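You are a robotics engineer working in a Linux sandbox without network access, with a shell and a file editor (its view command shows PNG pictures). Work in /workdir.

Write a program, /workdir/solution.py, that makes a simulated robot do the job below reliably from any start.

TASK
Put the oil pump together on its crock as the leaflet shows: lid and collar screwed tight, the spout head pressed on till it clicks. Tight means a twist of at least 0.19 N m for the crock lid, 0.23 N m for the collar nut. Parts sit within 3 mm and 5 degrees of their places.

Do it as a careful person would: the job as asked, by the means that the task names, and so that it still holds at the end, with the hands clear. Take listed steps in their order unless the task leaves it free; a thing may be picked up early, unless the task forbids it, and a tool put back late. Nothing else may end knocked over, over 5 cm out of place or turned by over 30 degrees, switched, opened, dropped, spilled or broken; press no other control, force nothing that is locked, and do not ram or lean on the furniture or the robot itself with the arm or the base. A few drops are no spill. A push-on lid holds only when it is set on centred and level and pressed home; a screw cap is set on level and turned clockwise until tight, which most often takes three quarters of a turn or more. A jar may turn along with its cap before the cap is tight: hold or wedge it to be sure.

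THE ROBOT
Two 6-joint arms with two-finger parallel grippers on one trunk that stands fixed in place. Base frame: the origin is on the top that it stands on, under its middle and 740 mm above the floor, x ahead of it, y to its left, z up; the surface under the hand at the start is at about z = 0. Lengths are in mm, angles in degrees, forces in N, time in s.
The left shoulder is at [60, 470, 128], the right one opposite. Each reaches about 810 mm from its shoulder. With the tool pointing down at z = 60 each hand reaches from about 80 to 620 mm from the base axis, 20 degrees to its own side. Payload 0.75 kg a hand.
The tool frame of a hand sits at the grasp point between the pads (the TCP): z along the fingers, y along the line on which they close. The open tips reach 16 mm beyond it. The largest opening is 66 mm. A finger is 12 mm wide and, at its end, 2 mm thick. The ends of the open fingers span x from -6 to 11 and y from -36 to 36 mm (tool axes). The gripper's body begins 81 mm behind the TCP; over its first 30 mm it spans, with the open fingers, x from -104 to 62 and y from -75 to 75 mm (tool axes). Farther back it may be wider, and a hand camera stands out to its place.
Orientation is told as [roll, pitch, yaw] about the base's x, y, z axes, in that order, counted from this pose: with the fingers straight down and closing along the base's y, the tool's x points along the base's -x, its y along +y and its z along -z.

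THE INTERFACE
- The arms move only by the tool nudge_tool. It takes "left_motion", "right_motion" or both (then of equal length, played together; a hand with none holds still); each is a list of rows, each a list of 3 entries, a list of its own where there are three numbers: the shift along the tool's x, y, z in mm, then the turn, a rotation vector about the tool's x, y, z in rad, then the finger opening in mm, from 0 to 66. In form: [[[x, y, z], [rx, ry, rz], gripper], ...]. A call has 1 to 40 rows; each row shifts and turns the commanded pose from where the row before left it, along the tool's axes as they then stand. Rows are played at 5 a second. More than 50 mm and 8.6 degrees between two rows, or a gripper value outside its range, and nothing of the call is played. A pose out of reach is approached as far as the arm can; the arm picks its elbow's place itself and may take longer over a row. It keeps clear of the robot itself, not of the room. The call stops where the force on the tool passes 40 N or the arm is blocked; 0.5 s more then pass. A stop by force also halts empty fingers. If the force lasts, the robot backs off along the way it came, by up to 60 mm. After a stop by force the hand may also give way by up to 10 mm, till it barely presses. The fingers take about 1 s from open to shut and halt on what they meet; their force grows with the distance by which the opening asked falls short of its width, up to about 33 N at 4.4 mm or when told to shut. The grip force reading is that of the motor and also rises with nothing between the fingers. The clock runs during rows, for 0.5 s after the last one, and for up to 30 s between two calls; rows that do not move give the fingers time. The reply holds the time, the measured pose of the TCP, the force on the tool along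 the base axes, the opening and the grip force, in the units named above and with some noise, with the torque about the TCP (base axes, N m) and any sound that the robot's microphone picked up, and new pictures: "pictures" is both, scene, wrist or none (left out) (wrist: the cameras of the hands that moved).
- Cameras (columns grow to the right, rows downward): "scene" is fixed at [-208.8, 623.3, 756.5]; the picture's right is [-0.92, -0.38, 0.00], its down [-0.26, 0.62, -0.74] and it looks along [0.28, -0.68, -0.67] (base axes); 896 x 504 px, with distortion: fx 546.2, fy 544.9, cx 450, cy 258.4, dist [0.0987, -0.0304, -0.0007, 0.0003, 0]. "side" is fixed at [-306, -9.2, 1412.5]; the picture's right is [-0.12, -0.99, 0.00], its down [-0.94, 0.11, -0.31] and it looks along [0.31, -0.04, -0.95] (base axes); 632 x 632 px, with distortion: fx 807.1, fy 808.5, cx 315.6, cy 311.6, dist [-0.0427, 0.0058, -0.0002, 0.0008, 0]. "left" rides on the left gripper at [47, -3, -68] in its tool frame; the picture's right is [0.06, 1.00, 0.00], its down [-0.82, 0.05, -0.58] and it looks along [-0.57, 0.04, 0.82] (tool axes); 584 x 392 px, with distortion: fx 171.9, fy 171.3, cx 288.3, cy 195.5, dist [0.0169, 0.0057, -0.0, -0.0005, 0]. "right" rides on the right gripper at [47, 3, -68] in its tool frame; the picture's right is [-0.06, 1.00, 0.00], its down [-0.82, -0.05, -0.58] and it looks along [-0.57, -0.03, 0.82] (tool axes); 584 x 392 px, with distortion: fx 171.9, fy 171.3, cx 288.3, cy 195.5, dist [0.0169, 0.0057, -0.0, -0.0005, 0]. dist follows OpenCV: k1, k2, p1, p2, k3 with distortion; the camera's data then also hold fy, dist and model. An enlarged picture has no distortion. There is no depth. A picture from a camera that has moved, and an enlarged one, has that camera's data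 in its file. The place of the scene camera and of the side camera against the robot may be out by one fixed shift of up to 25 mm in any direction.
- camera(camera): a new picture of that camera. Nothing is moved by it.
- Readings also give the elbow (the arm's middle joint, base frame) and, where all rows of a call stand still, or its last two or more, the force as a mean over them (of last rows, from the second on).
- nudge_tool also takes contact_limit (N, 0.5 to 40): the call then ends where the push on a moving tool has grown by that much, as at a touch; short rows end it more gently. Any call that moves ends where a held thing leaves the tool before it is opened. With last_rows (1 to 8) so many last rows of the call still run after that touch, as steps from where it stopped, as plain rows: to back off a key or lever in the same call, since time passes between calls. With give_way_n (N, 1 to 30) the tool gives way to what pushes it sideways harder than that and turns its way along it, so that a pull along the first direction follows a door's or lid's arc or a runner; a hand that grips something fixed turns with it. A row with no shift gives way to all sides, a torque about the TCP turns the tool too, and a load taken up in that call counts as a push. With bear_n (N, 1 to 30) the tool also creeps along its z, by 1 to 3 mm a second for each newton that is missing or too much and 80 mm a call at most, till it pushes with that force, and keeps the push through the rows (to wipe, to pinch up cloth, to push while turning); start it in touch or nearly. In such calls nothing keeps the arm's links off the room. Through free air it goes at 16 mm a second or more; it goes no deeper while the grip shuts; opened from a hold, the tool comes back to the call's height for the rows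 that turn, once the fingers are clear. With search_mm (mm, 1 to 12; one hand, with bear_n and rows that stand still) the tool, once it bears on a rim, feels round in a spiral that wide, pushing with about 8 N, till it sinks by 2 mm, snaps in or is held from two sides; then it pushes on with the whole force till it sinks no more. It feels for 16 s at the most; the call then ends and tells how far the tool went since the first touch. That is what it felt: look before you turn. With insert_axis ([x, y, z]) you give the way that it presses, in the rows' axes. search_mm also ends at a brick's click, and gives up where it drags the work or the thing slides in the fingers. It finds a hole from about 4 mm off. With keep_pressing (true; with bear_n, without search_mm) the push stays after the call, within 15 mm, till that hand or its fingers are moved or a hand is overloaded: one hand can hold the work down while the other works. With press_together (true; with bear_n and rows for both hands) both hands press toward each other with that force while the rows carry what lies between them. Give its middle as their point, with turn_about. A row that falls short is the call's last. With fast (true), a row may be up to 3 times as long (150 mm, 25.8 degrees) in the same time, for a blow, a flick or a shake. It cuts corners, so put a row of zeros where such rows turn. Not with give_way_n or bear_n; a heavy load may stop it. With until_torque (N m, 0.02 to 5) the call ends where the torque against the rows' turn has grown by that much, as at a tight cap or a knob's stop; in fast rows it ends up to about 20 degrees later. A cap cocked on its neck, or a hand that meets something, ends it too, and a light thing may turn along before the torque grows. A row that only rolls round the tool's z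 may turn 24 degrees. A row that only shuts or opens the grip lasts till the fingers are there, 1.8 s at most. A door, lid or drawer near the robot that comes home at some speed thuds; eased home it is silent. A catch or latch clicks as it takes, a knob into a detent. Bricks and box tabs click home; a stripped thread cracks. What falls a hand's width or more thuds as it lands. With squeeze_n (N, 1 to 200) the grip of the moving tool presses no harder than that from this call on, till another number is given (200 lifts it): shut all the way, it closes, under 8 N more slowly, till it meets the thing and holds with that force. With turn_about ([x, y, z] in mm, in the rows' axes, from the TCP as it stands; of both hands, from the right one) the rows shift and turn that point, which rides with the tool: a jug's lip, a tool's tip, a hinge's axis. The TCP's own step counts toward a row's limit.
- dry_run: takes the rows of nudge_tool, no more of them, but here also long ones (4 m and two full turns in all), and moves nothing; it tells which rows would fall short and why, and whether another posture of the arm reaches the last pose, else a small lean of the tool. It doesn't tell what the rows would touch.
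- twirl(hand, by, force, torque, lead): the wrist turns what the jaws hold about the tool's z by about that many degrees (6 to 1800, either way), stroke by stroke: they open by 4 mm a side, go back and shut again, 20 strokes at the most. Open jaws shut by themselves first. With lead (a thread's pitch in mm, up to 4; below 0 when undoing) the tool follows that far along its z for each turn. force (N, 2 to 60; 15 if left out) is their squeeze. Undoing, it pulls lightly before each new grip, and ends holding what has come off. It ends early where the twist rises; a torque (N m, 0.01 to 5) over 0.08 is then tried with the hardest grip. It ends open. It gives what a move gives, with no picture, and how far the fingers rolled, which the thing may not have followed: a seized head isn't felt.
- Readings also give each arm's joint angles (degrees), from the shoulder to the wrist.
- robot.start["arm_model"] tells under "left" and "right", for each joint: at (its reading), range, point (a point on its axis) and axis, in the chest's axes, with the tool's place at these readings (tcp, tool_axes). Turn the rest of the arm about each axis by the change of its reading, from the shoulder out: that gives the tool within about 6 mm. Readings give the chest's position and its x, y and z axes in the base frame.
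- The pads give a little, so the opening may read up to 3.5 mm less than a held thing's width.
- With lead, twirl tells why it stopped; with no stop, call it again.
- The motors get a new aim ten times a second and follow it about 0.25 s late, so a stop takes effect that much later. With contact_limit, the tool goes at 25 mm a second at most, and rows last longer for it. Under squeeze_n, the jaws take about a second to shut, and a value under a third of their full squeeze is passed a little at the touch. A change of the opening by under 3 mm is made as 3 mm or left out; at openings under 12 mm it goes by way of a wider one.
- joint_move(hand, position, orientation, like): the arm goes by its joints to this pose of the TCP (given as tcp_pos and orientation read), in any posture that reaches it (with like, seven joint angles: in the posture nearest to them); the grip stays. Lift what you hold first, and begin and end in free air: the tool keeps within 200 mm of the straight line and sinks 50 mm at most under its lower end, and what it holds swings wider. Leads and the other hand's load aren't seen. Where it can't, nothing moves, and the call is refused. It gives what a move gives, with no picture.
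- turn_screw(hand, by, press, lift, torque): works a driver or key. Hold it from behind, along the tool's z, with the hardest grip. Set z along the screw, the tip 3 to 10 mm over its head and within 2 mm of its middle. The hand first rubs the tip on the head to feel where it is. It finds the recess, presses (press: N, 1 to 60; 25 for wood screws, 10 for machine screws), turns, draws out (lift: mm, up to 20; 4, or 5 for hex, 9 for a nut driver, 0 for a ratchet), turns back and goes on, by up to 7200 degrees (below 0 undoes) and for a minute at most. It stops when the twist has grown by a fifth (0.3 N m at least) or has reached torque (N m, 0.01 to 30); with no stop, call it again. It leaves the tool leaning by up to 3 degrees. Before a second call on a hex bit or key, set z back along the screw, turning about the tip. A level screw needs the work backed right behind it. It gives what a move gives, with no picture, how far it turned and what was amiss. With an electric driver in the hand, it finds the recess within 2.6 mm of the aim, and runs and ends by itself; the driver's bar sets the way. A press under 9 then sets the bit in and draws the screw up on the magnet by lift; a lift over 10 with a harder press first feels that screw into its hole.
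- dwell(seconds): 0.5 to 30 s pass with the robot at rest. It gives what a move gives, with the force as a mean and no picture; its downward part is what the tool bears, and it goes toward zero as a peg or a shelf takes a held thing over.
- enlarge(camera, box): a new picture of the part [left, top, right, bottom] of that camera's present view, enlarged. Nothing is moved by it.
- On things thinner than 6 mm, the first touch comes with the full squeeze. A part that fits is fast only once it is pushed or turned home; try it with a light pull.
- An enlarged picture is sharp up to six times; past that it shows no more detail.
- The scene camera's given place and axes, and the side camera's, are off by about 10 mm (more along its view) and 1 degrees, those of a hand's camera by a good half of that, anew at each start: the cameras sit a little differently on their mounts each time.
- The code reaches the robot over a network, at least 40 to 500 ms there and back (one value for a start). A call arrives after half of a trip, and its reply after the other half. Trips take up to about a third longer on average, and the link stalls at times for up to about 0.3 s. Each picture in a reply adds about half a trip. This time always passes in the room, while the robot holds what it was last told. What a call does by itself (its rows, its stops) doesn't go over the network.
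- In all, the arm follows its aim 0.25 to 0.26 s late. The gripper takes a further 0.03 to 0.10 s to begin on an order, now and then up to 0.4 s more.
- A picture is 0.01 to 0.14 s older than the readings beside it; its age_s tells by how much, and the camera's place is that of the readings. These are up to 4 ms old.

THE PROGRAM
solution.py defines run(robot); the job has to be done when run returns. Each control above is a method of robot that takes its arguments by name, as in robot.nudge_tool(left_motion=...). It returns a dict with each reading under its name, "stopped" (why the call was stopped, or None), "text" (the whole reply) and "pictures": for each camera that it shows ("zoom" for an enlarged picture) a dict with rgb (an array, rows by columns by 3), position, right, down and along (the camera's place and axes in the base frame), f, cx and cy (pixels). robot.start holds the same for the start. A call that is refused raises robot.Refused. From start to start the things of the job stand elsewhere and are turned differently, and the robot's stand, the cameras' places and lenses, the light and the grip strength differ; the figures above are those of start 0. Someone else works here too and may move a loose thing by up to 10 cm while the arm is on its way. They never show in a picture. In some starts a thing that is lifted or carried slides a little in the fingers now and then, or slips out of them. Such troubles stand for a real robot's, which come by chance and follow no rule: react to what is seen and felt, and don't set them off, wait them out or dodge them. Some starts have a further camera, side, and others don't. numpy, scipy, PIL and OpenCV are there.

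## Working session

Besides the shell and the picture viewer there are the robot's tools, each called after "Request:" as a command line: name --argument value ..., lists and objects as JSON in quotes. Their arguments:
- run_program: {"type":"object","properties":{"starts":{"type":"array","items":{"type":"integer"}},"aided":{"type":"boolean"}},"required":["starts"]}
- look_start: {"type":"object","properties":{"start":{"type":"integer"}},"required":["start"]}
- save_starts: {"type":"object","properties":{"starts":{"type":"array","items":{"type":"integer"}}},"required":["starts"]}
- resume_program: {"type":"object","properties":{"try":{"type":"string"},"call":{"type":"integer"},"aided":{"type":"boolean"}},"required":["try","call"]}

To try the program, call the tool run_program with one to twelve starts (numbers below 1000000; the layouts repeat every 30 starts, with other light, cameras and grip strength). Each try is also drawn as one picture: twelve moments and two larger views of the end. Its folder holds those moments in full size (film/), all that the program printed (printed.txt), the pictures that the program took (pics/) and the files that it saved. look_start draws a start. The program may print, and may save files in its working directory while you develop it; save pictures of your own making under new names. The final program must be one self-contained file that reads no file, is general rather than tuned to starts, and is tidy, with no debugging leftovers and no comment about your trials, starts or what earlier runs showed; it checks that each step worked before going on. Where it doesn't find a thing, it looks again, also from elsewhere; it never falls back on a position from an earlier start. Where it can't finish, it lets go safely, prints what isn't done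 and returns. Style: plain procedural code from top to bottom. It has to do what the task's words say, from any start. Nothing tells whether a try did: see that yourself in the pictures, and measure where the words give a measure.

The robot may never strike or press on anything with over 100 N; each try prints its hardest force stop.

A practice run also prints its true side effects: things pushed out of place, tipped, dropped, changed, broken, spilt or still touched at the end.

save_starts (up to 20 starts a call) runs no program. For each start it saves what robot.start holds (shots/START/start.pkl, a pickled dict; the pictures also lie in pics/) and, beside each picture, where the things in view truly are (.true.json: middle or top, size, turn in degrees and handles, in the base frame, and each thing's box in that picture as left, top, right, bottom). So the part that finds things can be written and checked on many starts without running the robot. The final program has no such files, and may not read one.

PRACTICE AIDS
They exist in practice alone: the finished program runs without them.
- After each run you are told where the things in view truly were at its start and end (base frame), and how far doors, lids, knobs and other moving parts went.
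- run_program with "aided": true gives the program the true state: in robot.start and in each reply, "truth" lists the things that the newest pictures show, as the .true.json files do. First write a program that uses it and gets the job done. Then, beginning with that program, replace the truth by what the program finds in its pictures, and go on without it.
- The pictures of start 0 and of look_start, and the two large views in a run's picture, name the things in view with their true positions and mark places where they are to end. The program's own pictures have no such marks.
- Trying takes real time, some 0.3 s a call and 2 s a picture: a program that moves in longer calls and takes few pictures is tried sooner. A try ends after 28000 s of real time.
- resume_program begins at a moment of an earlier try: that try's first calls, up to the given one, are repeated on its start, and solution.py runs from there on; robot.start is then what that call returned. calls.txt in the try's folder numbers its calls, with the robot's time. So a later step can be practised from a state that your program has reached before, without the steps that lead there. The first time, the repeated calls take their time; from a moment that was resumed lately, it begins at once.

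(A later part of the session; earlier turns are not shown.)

```bash
cd /workdir; ls; wc -l src/*.py; cat src/a_geo.py src/b_view.py
```

```text
__pycache__
build.py
cal6.pkl
camfit.py
camfit1.pkl
camfit3.pkl
dev.py
fing.pkl
fitlab.py
kinfit.py
lib.py
meas.py
mont.py
off.py
pics
runs
sheet.py
shots
sim1.py
solution.py
src
start0
t.py
t2.py
t3.py
t4.py
t5.py
t6.py
t7.py
t8.py
t9.py
tab.py
v
  152 src/a_geo.py
  297 src/b_view.py
   89 src/c_shapes.py
   60 src/d_calib.py
  123 src/d_find.py
  141 src/e_move.py
  862 total
import cv2
import numpy as np
from scipy.spatial.transform import Rotation

UP = np.array([0.0, 0.0, 1.0])
SIDE = {"left": 1, "right": -1}
OTHER = {"left": "right", "right": "left"}


# ---------------------------------------------------------------- geometry

def unit(v):
    return np.asarray(v, float) / (np.linalg.norm(v, axis=-1, keepdims=True) + 1e-12)


def angle(a, b):
    return np.degrees(np.arccos(np.clip(unit(a) @ unit(b), -1, 1)))


def heading(degrees):
    return np.array([np.cos(np.radians(degrees)), np.sin(np.radians(degrees)), 0.0])


def bearing(v):
    return np.degrees(np.arctan2(v[1], v[0]))


def wrap(degrees):
    return (degrees + 180) % 360 - 180


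def frame(position=(0, 0, 0), rotation=None):
    pose = np.eye(4)
    pose[:3, 3] = position
    if rotation is not None:
        pose[:3, :3] = rotation
    return pose


def turn(vector):
    """The rotation matrix of a rotation vector in degrees."""
    return cv2.Rodrigues(np.radians(np.asarray(vector, float)))[0]


def turn_of(rotation):
    return np.degrees(Rotation.from_matrix(rotation).as_rotvec())


def turn_onto(a, b):
    """The shortest rotation that takes direction a to direction b."""
    return turn(unit(np.cross(a, b)) * angle(a, b))


def step(six):
    """A pose from a rotation vector and a shift."""
    return frame(six[3:6], turn(six[:3]))


def step_of(pose):
    return np.r_[turn_of(pose[:3, :3]), pose[:3, 3]]


def inverse(pose):
    return frame(-pose[:3, :3].T @ pose[:3, 3], pose[:3, :3].T)


def carry(pose, points):
    return np.asarray(points, float) @ pose[:3, :3].T + pose[:3, 3]


def shifted(pose, shift):
    return frame(shift) @ pose


def pointing(z, x):
    """Axes with the given z, and with x as near to the given one as can be."""
    z = unit(z)
    y = unit(np.cross(z, x))
    return np.c_[np.cross(y, z), y, z]


def tool_down(position, yaw, lean=0.0):
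    """A tool pose with the fingers down, turned by yaw; lean tips them toward the camera's side."""
    return frame(position, turn([0, 0, yaw]) @ turn([0, 180 + lean, 0]))


# ---------------------------------------------------------------- arm kinematics

def make_arm(start, hand):
    """The state of one arm: its geometry, its calibration and what it was last told."""
    model = start["arm_model"][hand]
    points = np.array(model["point"], float)
    upper, fore = points[3] - points[1], points[5] - points[3]
    picture = start["pictures"][hand]
    arm = {"name": hand, "side": SIDE[hand], "grip": 66.0, "load": None,
           "shoulder": points[1] + start["chest position"],
           "links": np.linalg.norm([upper, fore, model["tcp"] - points[5]], axis=1),
           "crook": angle(upper, UP) * np.sign(upper[:2] @ fore[:2]) - model["at"][1],
           "limits": np.array(model["range"], float)[[0, 1, 3, 4, 5, 6]],
           "lag": np.zeros(6), "offsets": np.zeros(6), "mount_error": np.zeros(6), "bias": np.zeros(3)}
    arm["lens"] = {"focal": picture["f"], "centre": np.array([picture["cx"], picture["cy"]]), "dist": None,
                   "size": np.array(picture["rgb"].shape[1::-1])}
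    note_readings(arm, start)
    camera = camera_pose(picture)
    arm["mount"] = frame([47.2, -2.85 * SIDE[hand], -68.1], arm["read"][:3, :3].T @ camera[:3, :3])
    arm["bias"] = arm["read"][:3, 3] - (camera @ inverse(arm["mount"]))[:3, 3]
    note_readings(arm, start)
    return arm


def note_readings(arm, reply):
    hand = arm["name"]
    rotation = Rotation.from_euler("xyz", reply[hand + "_orientation"], degrees=True).as_matrix()
    arm["read"] = frame(reply[hand + "_tcp_pos"] - arm["bias"], rotation @ turn([0, 180, 0]))
    arm["joints"] = joints_for(arm, arm["read"], np.array(reply[hand + "_joint angles"])[[0, 1, 3, 4, 5, 6]])
    arm["width"] = reply[hand + "_gripper_width"]
    arm["force"] = np.array(reply[hand + "_force"], float)


def arm_points(arm, joints):
    """The elbow, the wrist and the tool's pose at these joint angles."""
    mirror = -arm["side"]
    upper, fore, hand = arm["links"]
    base = turn([0, 0, mirror * joints[0]])
    forearm = base @ turn([0, joints[1] + joints[2], 0])
    elbow = arm["shoulder"] + upper * (base @ turn([0, joints[1] + arm["crook"], 0]))[:, 2]
    wrist = elbow + fore * forearm[:, 2]
    tool = forearm @ turn([0, 0, mirror * joints[3]]) @ turn([0, joints[4], 0]) @ turn([0, 0, mirror * joints[5]])
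    return elbow, wrist, frame(wrist + hand * tool[:, 2], tool)


def joints_for(arm, pose, near=None):
    """The joint angles for a tool pose, with the wrist bent down unless near says otherwise."""
    mirror = -arm["side"]
    upper, fore, hand = arm["links"]
    wrist = pose[:3, 3] - hand * pose[:3, 2] - arm["shoulder"]
    reach = np.linalg.norm(wrist)
    corner = np.degrees(np.arccos(np.clip([(upper ** 2 + reach ** 2 - fore ** 2) / (2 * upper * reach),
                                           (reach ** 2 - upper ** 2 - fore ** 2) / (2 * upper * fore)], -1, 1)))
    lift = angle(wrist, UP) - corner[0] - arm["crook"]
    bend = corner[1] + arm["crook"]
    rest = (turn([0, 0, bearing(wrist)]) @ turn([0, lift + bend, 0])).T @ pose[:3, :3]
    joints = np.array([mirror * bearing(wrist), lift, bend, mirror * bearing(rest[:, 2]), angle(rest[:, 2], UP),
                       mirror * bearing([-rest[2, 0], rest[2, 1]])])
    if near is not None and abs(wrap(joints[3] - near[3])) > 90:
        joints[3:] = wrap(joints[3] + 180), -joints[4], wrap(joints[5] + 180)
    return joints


def true_tool(arm, joints=None):
    """Where the tool truly is at these readings of the joints."""
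    return arm_points(arm, (arm["joints"] if joints is None else joints) + arm["offsets"])[2]


# ---------------------------------------------------------------- pictures

def camera_pose(picture):
    return frame(picture["position"], pointing(picture["along"], picture["right"]))


def make_view(picture, arm=None):
    """A picture with its lens and, from a hand's camera, the arm's state when it was taken."""
    view = {"log": np.log(picture["rgb"].astype(np.float32) + 15), "given": camera_pose(picture), "maps": {},
            "focal": np.array([picture["f"], picture.get("fy", picture["f"])], float),
            "centre": np.array([picture["cx"], picture["cy"]], float), "dist": picture.get("dist"),
            "arm": arm, "width": None, "slack": np.zeros(6)}
    if arm is not None:
        view["joints"] = joints_for(arm, view["given"] @ inverse(arm["mount"]), arm["joints"])
        view["width"] = arm["width"]
    return view


def camera_on_tool(arm):
    return arm["mount"] @ step(arm["mount_error"])


def eye_pose(view):
    """The calibrated pose of a view's camera."""
    if view["arm"] is None:
        return view["given"] @ step(view["slack"])
    return true_tool(view["arm"], view["joints"] + view["slack"]) @ camera_on_tool(view["arm"])


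def project(view, points):
    """The pixels of points that are given in the camera's frame."""
    xy = points[..., :2] / np.maximum(points[..., 2:], 1.0)
    if view["dist"] is not None:
        k1, k2, p1, p2, k3 = view["dist"]
        x, y = xy[..., 0], xy[..., 1]
        r2 = np.minimum(x * x + y * y, 2.0 if view["arm"] is None else 5.0)
        xy = xy * (1 + r2 * (k1 + r2 * (k2 + r2 * k3)))[..., None] + np.stack(
            [2 * p1 * x * y + p2 * (r2 + 2 * x * x), p1 * (r2 + 2 * y * y) + 2 * p2 * x * y], -1)
    return xy * view["focal"] + view["centre"]


def sample(image, pixels):
    """The image at these pixels; zero outside it."""
    pixels = np.clip(pixels, -9, 9999).astype(np.float32)
    count = pixels.size // 2
    grid = np.pad(pixels.reshape(-1, 2), ((0, 256 - count % 256), (0, 0))).reshape(-1, 256, 2)
    values = cv2.remap(image, grid, None, cv2.INTER_LINEAR).reshape((-1,) + image.shape[2:])
    return values[:count].reshape(pixels.shape[:-1] + image.shape[2:])


def ramp(values, low, high):
    return np.clip((values - low) / (high - low), 0, 1).astype(np.float32)


def free_map(view):
    """1 where the picture shows the room, 0 where the hand's own fingers are."""
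    free = np.ones(view["log"].shape[:2], np.uint8)
    if view["width"] is not None:
        tool = inverse(camera_on_tool(view["arm"]))
        for sign in (-1, 1):
            corners = (FINGER + [0, view["width"] / 2, 0]) * [1, sign, 1]
            pixels = project(dict(view, dist=None), carry(tool, corners))
            cv2.fillConvexPoly(free, cv2.convexHull(np.clip(pixels, -9000, 9000).astype(np.int32)), 0)
    return cv2.erode(free, np.ones((7, 7)), borderValue=0).astype(np.float32)


def colour_map(view, kind):
    """How much each pixel looks like the given kind of surface, from 0 to 1."""
    red, green, blue = np.moveaxis(layer(view, "log", 0.8), -1, 0)
    if kind == "green":
        return ramp(green - red, -0.15, 0.3) * ramp(green - blue, -0.05, 0.1)
    if kind == "blue":
        return ramp(blue - red, -0.25, 0.45) * ramp(blue - green, -0.15, 0.05)
    if kind == "red":
        return ramp(red - green, 0.35, 0.7)
    if kind == "grey":
        return ramp(np.abs(red - blue) + np.abs(2 * green - red - blue), 0.4, 0.12)
    return (np.float32(5.6) - np.maximum(np.maximum(red, green), blue)) / 2


def grain_map(view):
    """The direction and the strength of the edge at each pixel, as the three entries of a tensor."""
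    dx, dy = (cv2.Sobel(layer(view, "log", 0.8), -1, *order) / 8 for order in ((1, 0), (0, 1)))
    tensor = np.stack([dx * dx, dx * dy, dy * dy], -1).sum(2)
    return tensor * (layer(view, "free") / (tensor[..., 0] + tensor[..., 2] + 0.05 ** 2))[..., None]


def layer(view, kind, blur=0.0):
    """A map that is derived from a picture, kept for further use."""
    key = (kind, round(blur, 1))
    if key not in view["maps"]:
        if blur > 0:
            view["maps"][key] = cv2.GaussianBlur(layer(view, kind), (0, 0), key[1])
        elif kind == "log":
            return view["log"]
        else:
            view["maps"][key] = free_map(view) if kind == "free" else grain_map(view) if kind == "grain" else colour_map(view, kind)
    return view["maps"][key]


# ---------------------------------------------------------------- outlines of the things

def lathe(profile, faint=()):
    """A solid of revolution from its section (radius, height); the circles in faint show no edge."""
    profile = np.array(profile, float)
    inside = np.zeros((int(profile[:, 1].max() * 4) + 9, int(profile[:, 0].max() * 4) + 5), np.uint8)
    cv2.fillPoly(inside, [np.round((profile + [0, 1]) * 64).astype(np.int32)], 1, shift=4)
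    inside = cv2.erode(inside, np.ones((3, 3), np.uint8), borderType=cv2.BORDER_REPLICATE) > 0
    drums = [(max(r0, r1), z0, z1) for (r0, z0), (r1, z1) in zip(profile, profile[1:]) if z1 > z0]
    return {"kind": "lathe", "profile": profile, "faint": faint, "inside": inside, "drums": drums, "cue": "log",
            "bounds": profile.max(0), "size": float(np.hypot(2 * profile[:, 0].max(), profile[:, 1].max()))}


def hidden_by(shape, points, eye):
    """Which points lie behind or in a solid of revolution; all in the solid's frame."""
    way = unit(eye - points)
    nearest = np.maximum(-((points - [0, 0, shape["profile"][:, 1].max() / 2]) * way).sum(1) - shape["size"] / 2, 0)
    distance = nearest[:, None] + np.r_[np.arange(0.8, 6, 0.8), np.arange(6, shape["size"], 2.0)]
    ray = points[:, None] + way[:, None] * distance[..., None]
    rows, columns = shape["inside"].shape
    row = np.clip((ray[..., 2] * 4 + 4.5).astype(int), 0, rows - 1)
    column = np.clip((np.hypot(ray[..., 0], ray[..., 1]) * 4 + 0.5).astype(int), 0, columns - 1)
    return shape["inside"][row, column].any(1)


def lathe_outline(shape, eye, gap):
    """The circles and the flanks of a solid of revolution that can be seen from the eye."""
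    profile, points, tangents = shape["profile"], [], []
    for index, (radius, height) in enumerate(profile):
        if radius > 0 and index not in shape["faint"]:
            around = np.linspace(0, 2 * np.pi, max(16, int(2 * np.pi * radius / gap)), endpoint=False)
            points.append(np.c_[radius * np.cos(around), radius * np.sin(around), height + 0 * around])
            tangents.append(np.c_[-np.sin(around), np.cos(around), 0 * around])
    for (r0, z0), (r1, z1) in zip(profile[:-1], profile[1:]):
        if z1 - z0 < 2:
            continue
        cosine = (r0 + (r1 - r0) / (z1 - z0) * (eye[2] - z0)) / (np.hypot(eye[0], eye[1]) + 1e-6)
        if abs(cosine) < 1:
            count = max(1, int((z1 - z0) / gap * np.hypot(*unit(eye - [0, 0, z0])[:2])))
            for sign in (-1, 1):
                out = heading(bearing(eye) + sign * np.degrees(np.arccos(cosine)))
                along = (r1 - r0) * out + (z1 - z0) * UP
                points.append(r0 * out + z0 * UP + np.outer((np.arange(count) + 0.5) / count, along))
                tangents.append(np.tile(unit(along), (count, 1)))
    points, tangents = np.vstack(points), np.vstack(tangents)
    seen = ~hidden_by(shape, points, eye)
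    return points[seen], tangents[seen]


def board_outline(shape, eye, gap):
    """A board's outline against the table, counterclockwise; its edges are rounded."""
    points, tangents = [], []
    for index in range(4):
        out, along = heading(90 * index), heading(90 * index + 90)
        half, length = shape["half"][index % 2] - BOARD_ROUNDING, shape["half"][1 - index % 2] - 6
        height = BOARD_ROUNDING if eye @ out > half else BOARD_TOP - BOARD_ROUNDING
        middle = half * out + height * UP
        middle = middle + BOARD_ROUNDING * unit(np.cross(along, eye - middle))
        steps = np.arange(-length, length, 2 * gap)
        points.append(middle + np.outer(steps, along))
        tangents.append(np.tile(along, (len(steps), 1)))
    return np.vstack(points), np.vstack(tangents)


def along_lines(lines, gap):
    """Points and directions along straight lines, each given by its two ends."""
    counts = [max(1, int(np.linalg.norm(end - begin) / gap)) for begin, end in lines]
    return (np.vstack([begin + np.outer((np.arange(n) + 0.5) / n, end - begin) for (begin, end), n in zip(lines, counts)]),
            np.vstack([np.tile(unit(end - begin), (n, 1)) for (begin, end), n in zip(lines, counts)]))


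def finger_outline(shape, gap):
    """The edges of both fingers that the hand's camera sees against the room, counterclockwise."""
    corners = FINGER + [0, shape["width"] / 2, 0]
    chain = np.array([0.6 * corners[2] + 0.4 * corners[6], corners[2], corners[0], corners[1],
                      0.6 * corners[1] + 0.4 * corners[5]])
    mirrored = chain[::-1] * [1, -1, 1]
    return along_lines(list(zip(chain[:-1], chain[1:])) + list(zip(mirrored[:-1], mirrored[1:])), gap)


def leaflet_outline(shape, gap):
    """The foot of the leaflet's face and the lower part of its sides."""
    left, right = np.array([[0, shape["half"], 0], [0, -shape["half"], 0.0]])
    return along_lines([(left + 0.4 * shape["rise"], left), (left, right), (right, right + 0.4 * shape["rise"])], gap)


def ball_outline(shape, eye, gap):
    radius = shape["radius"]
    axes = pointing(eye - radius * UP, [1, 0.1, 0])
    around = np.linspace(0, 2 * np.pi, max(16, int(2 * np.pi * radius / gap)), endpoint=False)
    rim = np.c_[np.cos(around), np.sin(around), 0 * around + radius / np.linalg.norm(eye - radius * UP)]
    return radius * (UP + unit(rim) @ axes.T), np.cross(UP, rim) @ axes.T


def tube_outline(shape, eye, gap):
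    """The flanks of the spout's tube."""
    lines = []
    for begin, end in zip(shape["tube"][:-1], shape["tube"][1:]):
        aside = shape["bore"] * unit(np.cross(end - begin, eye - begin))
        lines += [(begin + aside, end + aside), (end - aside, begin - aside)]
    points, tangents = along_lines(lines, gap)
    seen = ~hidden_by(shape, points, eye)
    return points[seen], tangents[seen]


def outline(shape, eye, gap):
    """Points on a thing's visible edges and the edges' directions, in the thing's frame."""
    if shape["kind"] == "board":
        return board_outline(shape, eye, gap)
    if shape["kind"] == "fingers":
        return finger_outline(shape, gap)
    if shape["kind"] == "leaflet":
        return leaflet_outline(shape, gap)
    if shape["kind"] == "ball":
        return ball_outline(shape, eye, gap)
    parts = [lathe_outline(shape, eye, gap)] + ([tube_outline(shape, eye, gap)] if "tube" in shape else [])
    return np.vstack([part[0] for part in parts]), np.vstack([part[1] for part in parts])


# ---------------------------------------------------------------- fitting outlines to pictures

def edge_profiles(view, shape, seen_at, reach, hiders=()):
    """The edge strength across a thing's outline, as far as reach (mm) to either side of it."""
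    eye = inverse(seen_at)[:3, 3]
    pixel = np.linalg.norm(eye) / view["focal"][0]
    points, tangents = outline(shape, eye, max(1.0, 4 * pixel, reach / 3))
    local = carry(seen_at, points)
    pixels = project(view, local)
    keep = (local[:, 2] > 15) & (sample(layer(view, "free"), pixels) > 0.99)
    for other, other_at in hiders:
        keep[keep] = ~hidden_by(other, carry(inverse(other_at), local[keep]), inverse(other_at)[:3, 3])
    if keep.sum() < 6:
        return None
    points, tangents, local, pixels = points[keep], tangents[keep], local[keep], pixels[keep]
    motion = np.stack([project(view, local + 0.1 * axis) - pixels for axis in seen_at[:3, :3].T], 1) * 10
    along = unit(np.einsum("nk,nkj->nj", tangents, motion))
    across = np.c_[-along[:, 1], along[:, 0]]
    pull = np.einsum("nkj,nj->nk", motion, across)
    scale = np.median(np.linalg.norm(pull, axis=1))
    spacing = max(0.5, max(reach * scale, 3.0) / 12)
    offsets = np.arange(-25, 26) * spacing
    image = layer(view, shape["cue"], 2 ** np.round(np.log2(max(spacing, 1.0))) * 0.8)
    lines = pixels[:, None] + across[:, None] * offsets[:, None]
    values = sum(sample(image, lines + shift * along[:, None]) for shift in (-1.7, 0, 1.7)) / 3
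    change = values[:, 2:] - values[:, :-2]
    strength = np.linalg.norm(change, axis=2) if change.ndim == 3 else np.maximum(-0.3 * change, 0)
    strength *= sample(layer(view, "free"), lines)[:, 1:-1] > 0.99
    before, peak, after = strength[:, :-2], strength[:, 1:-1], strength[:, 2:]
    is_peak = (peak > before) & (peak >= after) & (before > 0) & (after > 0)
    places = offsets[2:-2] + spacing * 0.5 * (before - after) / np.minimum(before - 2 * peak + after, -1e-9) * is_peak
    return {"jacobian": np.c_[np.radians(np.cross(points, pull)), pull], "places": places, "pixels": pixels,
            "worth": is_peak * peak ** 2 / (peak ** 2 + 0.035 ** 2), "spread": max(reach * scale, 1.2),
            "noise": max(0.5, 0.15 * scale, 0.2 * reach * scale), "points": points, "across": across}


def nearest_edges(edges, moved, spread):
    """For each outline point, the place and the weight of the edge that suits it best."""
    weights = edges["worth"] * np.exp(-0.5 * ((edges["places"] - moved[:, None]) / spread) ** 2)
    rows, best = np.arange(len(moved)), weights.argmax(1)
    return edges["places"][rows, best], weights[rows, best]


def fit_edges(pairs, place, deviations, reaches, values=None):
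    """Finds the values with which the things' outlines lie on the pictures' edges.

    pairs lists (view, shape, hiders), and place(values) gives each shape's pose in its view's
    camera. The values are drawn toward zero by their standard deviations. Returns the values
    and, for each pair, the share of the outline that found an edge and the count of its points."""
    deviations = np.asarray(deviations, float)
    values = np.zeros(len(deviations)) if values is None else values.copy()
    for reach in reaches:
        poses = place(values)
        back = [inverse(pose) for pose in poses]
        slopes = np.zeros((len(pairs), 6, len(values)))
        for index in range(len(values)):
            moved = np.array(back) @ np.array(place(values + 1e-3 * (np.arange(len(values)) == index)))
            slopes[:, :3, index] = np.degrees(moved[:, [2, 0, 1], [1, 2, 0]]) * 1e3
            slopes[:, 3:, index] = moved[:, :3, 3] * 1e3
        found = [edge_profiles(view, shape, pose, reach * shape.get("closeness", 1), hiders)
                 for (view, shape, hiders), pose in zip(pairs, poses)]
        change, support = np.zeros(len(values)), np.zeros((len(pairs), 2))
        for narrowing in (1.0, 0.85, 0.7, 0.6, 0.5, 0.5):
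            matrix, vector = np.diag(deviations ** -2), -values / deviations ** 2
            for index, (edges, slope) in enumerate(zip(found, slopes)):
                if edges is not None:
                    jacobian = edges["jacobian"]
                    places, weights = nearest_edges(edges, jacobian @ (slope @ change), edges["spread"] * narrowing)
                    support[index] = weights.mean(), len(weights)
                    weighted = jacobian.T * weights / edges["noise"] ** 2
                    matrix += slope.T @ (weighted @ jacobian) @ slope
                    vector += slope.T @ (weighted @ places)
            change = np.linalg.solve(matrix, vector)
        values += change
    place(values)
    return values, support
```

```bash
cd /workdir; cat src/c_shapes.py src/d_calib.py src/d_find.py
```

```text
# ---------------------------------------------------------------- the things and the gripper

BOARD_TOP, BOARD_ROUNDING = 8.0, 1.5
FINGER = np.array([[8.5, 0, 16], [-1.4, 0, 16], [8.5, 1.56, 16], [-1.4, 1.56, 16],
                   [22.7, 0, -55], [-14, 0, -55], [22.7, 33.1, -55], [-14, 33.1, -55]])
SHAPES = {
    "blue": {"kind": "board", "half": (130, 100), "cue": "blue", "holders": []},
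    "green": {"kind": "board", "half": (120, 90), "cue": "green",
              "holders": [(-50, -40, 16.5, 20), (65, 45, 16.5, 18), (-50, 45, 10.5, 11), (65, -40, 20.5, 30)]},
    "leaflet": {"kind": "leaflet", "half": 210, "rise": np.array([134.0, 0, 265]), "depth": 193, "cue": "log",
                "bounds": (60, 0)},
    "crock": lathe([(0, 0), (54, 0), (54, 3), (58, 5), (58, 82), (55.2, 89.2), (45.8, 92.8), (46.2, 106), (44.2, 108),
                    (40, 108), (39, 89.5), (50, 80), (50, 10), (0, 10)], (1, 2, 11, 12)),
    "lid": lathe([(47, 0), (51, 0), (51.3, 14.4), (50.9, 17.5), (27.2, 18), (26.9, 33), (20.5, 32.5), (20.6, 44.9),
                  (19.6, 46), (17.4, 46), (17.7, 36), (17, 12), (47, 12)], (0, 11, 12)),
    "collar": lathe([(21, 0), (25.2, 0), (25.2, 22.5), (8.2, 22.5), (6.6, 20.7), (6.6, 18.7), (21, 18)], (0, 6)),
    "barrel": lathe([(0, 0), (12.6, 0), (15.6, 4), (15.6, 112.5), (20, 112.5), (20, 120), (13.7, 120), (12.4, 116),
                     (12.4, 10), (0, 10)], (8,)),
    "rod": lathe([(0, 0), (12, 0), (12, 14), (6, 14), (6, 92), (4.5, 95), (0, 95)], (1,)),
    "spring": lathe([(9.9, 1), (11.5, 1), (11.5, 51), (9.9, 51)], (0,)),
    "ball": {"kind": "ball", "radius": 9.0, "cue": "log", "bounds": (9.0, 18.0), "drums": np.array([[9.0, 0, 18]])},
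    "spout": dict(lathe([(0, 0), (17.7, 0), (17.7, 13.8), (22, 20), (22, 29), (18, 33), (0, 33)]),
                  tube=np.array([[22, 0, 24], [69.7, 0, 24], [79.4, 0, 9.2]]), bore=4.3),
}

# The ways in which a thing may rest: its roll, its pitch, the height of its middle and the yaws worth trying.
ALL_ROUND = range(0, 360, 10)
RESTS = {
    "leaflet": [(0, 0, 0, range(-30, 31, 2))],
    "crock": [(0, 0, 54, [0])],
    "lid": [(0, 0, 23, [0])],
    "collar": [(0, 0, 11, [0])],
    "ball": [(0, 0, 9, [0])],
    "barrel": [(0, 0, 60, [0]), (0, 88, 15, ALL_ROUND)],
    "rod": [(0, 0, 47.5, [0]), (0, 94, 9, ALL_ROUND)],
    "spring": [(0, 0, 25.5, [0]), (0, 90, 11.5, range(0, 180, 10))],
    "spout": [(0, 0, 16.5, ALL_ROUND), (80, 0, 20, ALL_ROUND), (-80, 0, 20, ALL_ROUND)],
}


def middle_of(name):
    return frame(SHAPES[name]["bounds"][1] / 2 * UP)


def around(name, pose, margin=0):
    """Points that enclose a thing with a margin."""
    radius, height = SHAPES[name]["bounds"]
    ring = np.array([(radius + margin) * heading(degrees) for degrees in range(0, 360, 30)])
    return carry(pose, np.vstack([ring, ring + height * UP] + [SHAPES[name].get("tube", ring)]))


def off_drum(points, radius, bottom, top):
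    """The distance of points from an upright cylinder; below zero inside it."""
    out = np.hypot(points[..., 0], points[..., 1]) - radius
    over = np.maximum(points[..., 2] - top, bottom - points[..., 2])
    return np.hypot(np.maximum(out, 0), np.maximum(over, 0)) + np.minimum(np.maximum(out, over), 0)


def off_line(points, begin, end):
    share = np.clip((points - begin) @ (end - begin) / np.sum((end - begin) ** 2), 0, 1)
    return np.linalg.norm(points - begin - share[..., None] * (end - begin), axis=-1)


def off_thing(points, name, pose):
    """The distance of points from a thing."""
    shape, local = SHAPES[name], carry(inverse(pose), points)
    x, y, z = np.moveaxis(local, -1, 0)
    if shape["kind"] == "board":
        gaps = [np.maximum(np.maximum(abs(x) - shape["half"][0], abs(y) - shape["half"][1]), z - BOARD_TOP)]
        gaps += [off_drum(local - [hx, hy, 0], radius, 0, top) for hx, hy, radius, top in shape["holders"]]
    elif shape["kind"] == "leaflet":
        front = local @ unit(np.cross(shape["rise"], [0, 1, 0]))
        gaps = [np.max([front, abs(y) - shape["half"], x - shape["depth"], z - shape["rise"][2]], 0)]
    else:
        gaps = [off_drum(local, *drum) for drum in shape["drums"]]
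    if "tube" in shape:
        gaps += [off_line(local, *ends) - shape["bore"] for ends in zip(shape["tube"], shape["tube"][1:])]
    return np.min(gaps, 0)


def off_robot(points, spread=0):
    """The distance of points from the camera mast and the arms' bases, these made wider by spread."""
    gaps = [off_drum(points, 50, 0, 60), off_line(points, np.zeros(3), np.array([-330.0, 0, 1200])) - 30]
    for side in (-1, 1):
        local = points - [60, 470 * side, 0]
        gaps += [off_drum(local, 100 + spread, 0, 42 + spread), off_drum(local, 52 + spread, 0, 120 + spread)]
    return np.min(gaps, 0)


# ---------------------------------------------------------------- calibration

BOARD_OF = {"left": "blue", "right": "green"}


def rough_board(views, name):
    """The place on the table where a board's colour fills its rectangle best."""
    xs, ys = np.arange(-200, 600, 5.0), np.arange(-650, 650, 5.0)
    colour = table_map(views, name, xs, ys, BOARD_TOP).real
    colour = (colour / (np.percentile(colour, 98) + 0.01) - 0.4).astype(np.float32)
    patch = np.stack(np.broadcast_arrays(np.arange(-165, 166, 5)[None], np.arange(-165, 166, 5)[:, None], 0), -1)
    best = (-np.inf, None)
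    for yaw in range(-90, 90, 3):
        inside = (np.abs((patch @ turn([0, 0, yaw]))[..., :2]) < SHAPES[name]["half"]).all(-1)
        _, score, _, (column, row) = cv2.minMaxLoc(cv2.filter2D(colour, -1, np.float32(inside / inside.sum())))
        if score > best[0]:
            best = (score, frame([xs[column], ys[row], 0], turn([0, 0, yaw])))
    return best[1]


def finger_view(views):
    """The fingers against a plain ground: the brighter end of what each pixel showed in these views."""
    view = dict(views[0], log=np.percentile([view["log"] for view in views], 70, axis=0).astype(np.float32))
    return dict(view, maps={}, width=None), {"kind": "fingers", "width": np.mean([view["width"] for view in views])}


def calibrate(world, views):
    """Finds each arm's joint offsets, its camera's seat and the boards from the survey's pictures."""
    arms = list(world["arms"].values())
    fingers = [finger_view([view for view in views if view["arm"] is arm]) for arm in arms]
    for arm, (view, shape) in zip(arms, fingers):
        def place_camera(values):
            arm["mount_error"] = values
            return [inverse(camera_on_tool(arm))]
        fit_edges([(view, dict(shape, cue="dark"), ())], place_camera, [0.4] * 3 + [5] * 3, [12, 8, 5, 3, 2, 1, 0.5])
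    for view in views:
        view["maps"] = {}
    boards = {BOARD_OF[arm["name"]]: rough_board([view for view in views if view["arm"] is arm], BOARD_OF[arm["name"]])
              for arm in arms}

    def place(values):
        for arm, part in zip(arms, values[6:30].reshape(2, 12)):
            arm["offsets"], arm["mount_error"] = part[:6], part[6:]
        for (name, pose), (yaw, x, y) in zip(boards.items(), values[:6].reshape(2, 3)):
            world["things"][name] = pose @ step([0, 0, yaw, x, y, 0])
        for view, slack in zip(views, values[30:].reshape(-1, 6)):
            view["slack"] = slack
        eyes = [inverse(eye_pose(view)) for view in views]
        return [eye @ world["things"][name] for eye in eyes for name in boards] + [inverse(camera_on_tool(arm)) for arm in arms]

    pairs = [(view, SHAPES[name], ()) for view in views for name in boards]
    pairs += [(view, dict(shape, cue="dark", closeness=0.1), ()) for view, shape in fingers]
    deviations = np.r_[[5, 30, 30] * 2, [0.5, 0.7, 0.7, 2.5, 1.5, 2.5, 0.5, 0.5, 0.5, 5, 5, 5] * 2]
    values = np.r_[np.zeros(6), np.ravel([(np.zeros(6), arm["mount_error"]) for arm in arms])]
    values, _ = fit_edges(pairs, place, deviations, [35, 28, 20, 12, 8, 5, 3, 2], values)
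    deviations = np.r_[deviations, [0.1, 0.1, 0.1, 0.2, 0.2, 0.2] * len(views)]
    values, support = fit_edges(pairs, place, deviations, [2, 1.5, 1, 0.7], np.r_[values, np.zeros(6 * len(views))])
    return support


# ---------------------------------------------------------------- finding things

CELL, STOREY = 2.0, 5.0


def refit(views, name, pose, deviations, reaches, hiders=()):
    """Fits a thing to these views from a pose near the true one; gives its pose and the share of edges found.

    The deviations are those of a turn about the thing's middle and of a shift, both in the base's axes."""
    middle = frame((pose @ middle_of(name))[:3, 3])
    eyes = [inverse(eye_pose(view)) for view in views]
    pairs = [(view, SHAPES[name], [(SHAPES[other], eye @ at) for other, at in hiders]) for view, eye in zip(views, eyes)]
    values, support = fit_edges(pairs, lambda values: [eye @ middle @ step(values) @ inverse(middle) @ pose for eye in eyes],
                                deviations, reaches)
    return middle @ step(values) @ inverse(middle) @ pose, support[:, 0] @ support[:, 1] / (support[:, 1].sum() + 5)


def mean_over(views, kind, points):
    """The mean of a layer at these points of the room, over the views that show them."""
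    total, count = 0, 0
    for view in views:
        local = carry(inverse(eye_pose(view)), points)
        pixels = project(view, local)
        seen = sample(layer(view, "free"), pixels) * (local[..., 2] > 20)
        if kind == "grain":
            uu, uv, vv = np.moveaxis(sample(layer(view, kind, 1.3), pixels), -1, 0)
            du, dv = (np.gradient(pixels[..., k], axis=1) + 1j * np.gradient(pixels[..., k], axis=0) for k in (0, 1))
            size = uu * abs(du) ** 2 + 2 * uv * (du * dv.conj()).real + vv * abs(dv) ** 2
            values = (uu * du * du + 2 * uv * du * dv + vv * dv * dv) / (size + 1e-6) * (uu + vv)
        else:
            values = sample(layer(view, kind), pixels)
        total, count = total + seen * values, count + seen
    return total / (count + (0.7 if kind == "grain" else 0.01))


def table_map(views, kind, xs, ys, height):
    """A map from above at this height. In that of the grain, an edge is a complex number of twice its angle."""
    return mean_over(views, kind, np.stack(np.broadcast_arrays(xs[None], ys[:, None], height), -1)).astype(np.complex64)


def pattern(name, pose):
    """What a thing shows from above, as points with weights: its edges, and its colour against the ground around it."""
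    shape = SHAPES[name]
    local, tangents = outline(shape, carry(inverse(pose), pose[:3, 3] + 400 * UP), shape["bounds"][0] / 5)
    points, tangents = carry(pose, local), tangents @ pose[:3, :3].T
    turns = -(tangents[:, 0] - 1j * tangents[:, 1]) ** 2
    if shape["kind"] == "leaflet":
        outward = np.cross(tangents, np.cross(pose[:3, :3] @ shape["rise"], pose[:3, 1]))
        inner, outer = points - 10 * unit(outward), points + 10 * unit(outward)
    else:
        ways = np.array([heading(degrees) for degrees in range(0, 360, 20)])
        corners = points[(points @ ways.T).argmax(0)] + 7 * ways
        outer = np.vstack([corners + share * (np.roll(corners, 1, 0) - corners) for share in (0, 0.33, 0.67)])
        axis = np.where(np.hypot(local[:, :1], local[:, 1:2]) < shape["bounds"][0] + 1, local * UP, local * [1, 0, 1])
        inner = carry(pose, 0.6 * local + 0.4 * axis)[::3]
    colour = "red" if name == "spout" else "grey"
    return [("grain", points, turns / abs(turns).sum()), (colour, inner, np.full(len(inner), 0.4 / len(inner))),
            (colour, outer, np.full(len(outer), -0.4 / len(outer)))]


def candidates(views, name, rest, low, high, maps):
    """The few poses of one way of resting, between two corners of the table, that suit the views best."""
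    roll, pitch, height, yaws = rest
    poses = [frame((ground + height) * UP, turn([0, 0, yaw]) @ turn([roll, pitch, 0])) @ inverse(middle_of(name))
             for yaw in yaws for ground in ([0] if name in ("leaflet", "crock") else [0, BOARD_TOP])]
    border = int((250 if name == "leaflet" else 100) / CELL)
    xs, ys = (np.arange(low[k] - border * CELL, high[k] + border * CELL, CELL) for k in (0, 1))
    rows, columns = len(ys) - 2 * border, len(xs) - 2 * border
    scores = np.zeros((len(poses), rows, columns), np.float32)
    for pose, score in zip(poses, scores):
        for kind, points, weights in pattern(name, pose):
            for (x, y, z), weight in zip(np.round(points / [CELL, CELL, STOREY]).astype(int), weights.astype(np.complex64)):
                if (kind, z, border) not in maps:
                    maps[kind, z, border] = table_map(views, kind, xs, ys, z * STOREY)
                score += (weight * maps[kind, z, border][border + y:border + y + rows, border + x:border + x + columns]).real
    best, choice = scores.max(0), scores.argmax(0)
    for _ in range(8):
        column, line = cv2.minMaxLoc(best)[3]
        cv2.circle(best, (column, line), 9, -9, -1)
        yield shifted(poses[choice[line, column]], [xs[border + column], ys[border + line], 0])


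def ground_under(world, point):
    """The height of what a thing stands on at this place."""
    on_board = min(off_thing(np.r_[point[:2], 0], name, world["things"][name]) for name in BOARD_OF.values()) < 4.5
    return BOARD_TOP if on_board else 0.0


def fit_resting(world, views, name, pose, reaches):
    """Fits a thing that rests somewhere; one that can only stand level is held to the ground."""
    if name == "leaflet":
        return refit(views, name, pose, [0.01, 0.01, 3, 8, 8, 1], reaches)
    if name in ("lid", "collar", "spout") or (name != "ball" and pose[2, 2] < 0.8):
        return refit(views, name, pose, [4, 4, 4, 5, 5, 2], reaches)
    ground = 0 if name == "crock" else ground_under(world, pose[:3, 3])
    return refit(views, name, frame(np.r_[pose[:2, 3], ground]), [0.01, 0.01, 0.01, 5, 5, 0.1], reaches)


def contrast(views, name, pose):
    """By how much a thing's colour stands out from the ground around it."""
    return sum(mean_over(views, kind, points) @ weights for kind, points, weights in pattern(name, pose)[1:])


def is_taken(world, name, pose):
    """Whether the robot or another thing is where this one would be."""
    core = carry(pose, np.outer([0.2, 0.5, 0.8], SHAPES[name]["bounds"][1] * UP))
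    others = [other for other in world["things"] if other != name and SHAPES[other]["kind"] != "board"]
    return min([off_robot(core).min()] + [off_thing(core, other, world["things"][other]).min() for other in others]) < 3


def search(world, views, name, low, high, maps):
    """The likeliest pose of a thing between two corners of the table, and its score."""
    found = [(0, np.eye(4))]
    for rest in RESTS[name]:
        poses = [pose for pose in candidates(views, name, rest, low, high, maps) if not is_taken(world, name, pose)]
        for pose in poses[:2]:
            pose, support = fit_resting(world, views, name, pose, [8, 6, 6, 4, 4, 3, 2, 1.5])
            if not is_taken(world, name, pose):
                found.append((support + contrast(views, name, pose), pose))
    world["debug"] = found
    return max(found, key=lambda entry: entry[0])
```

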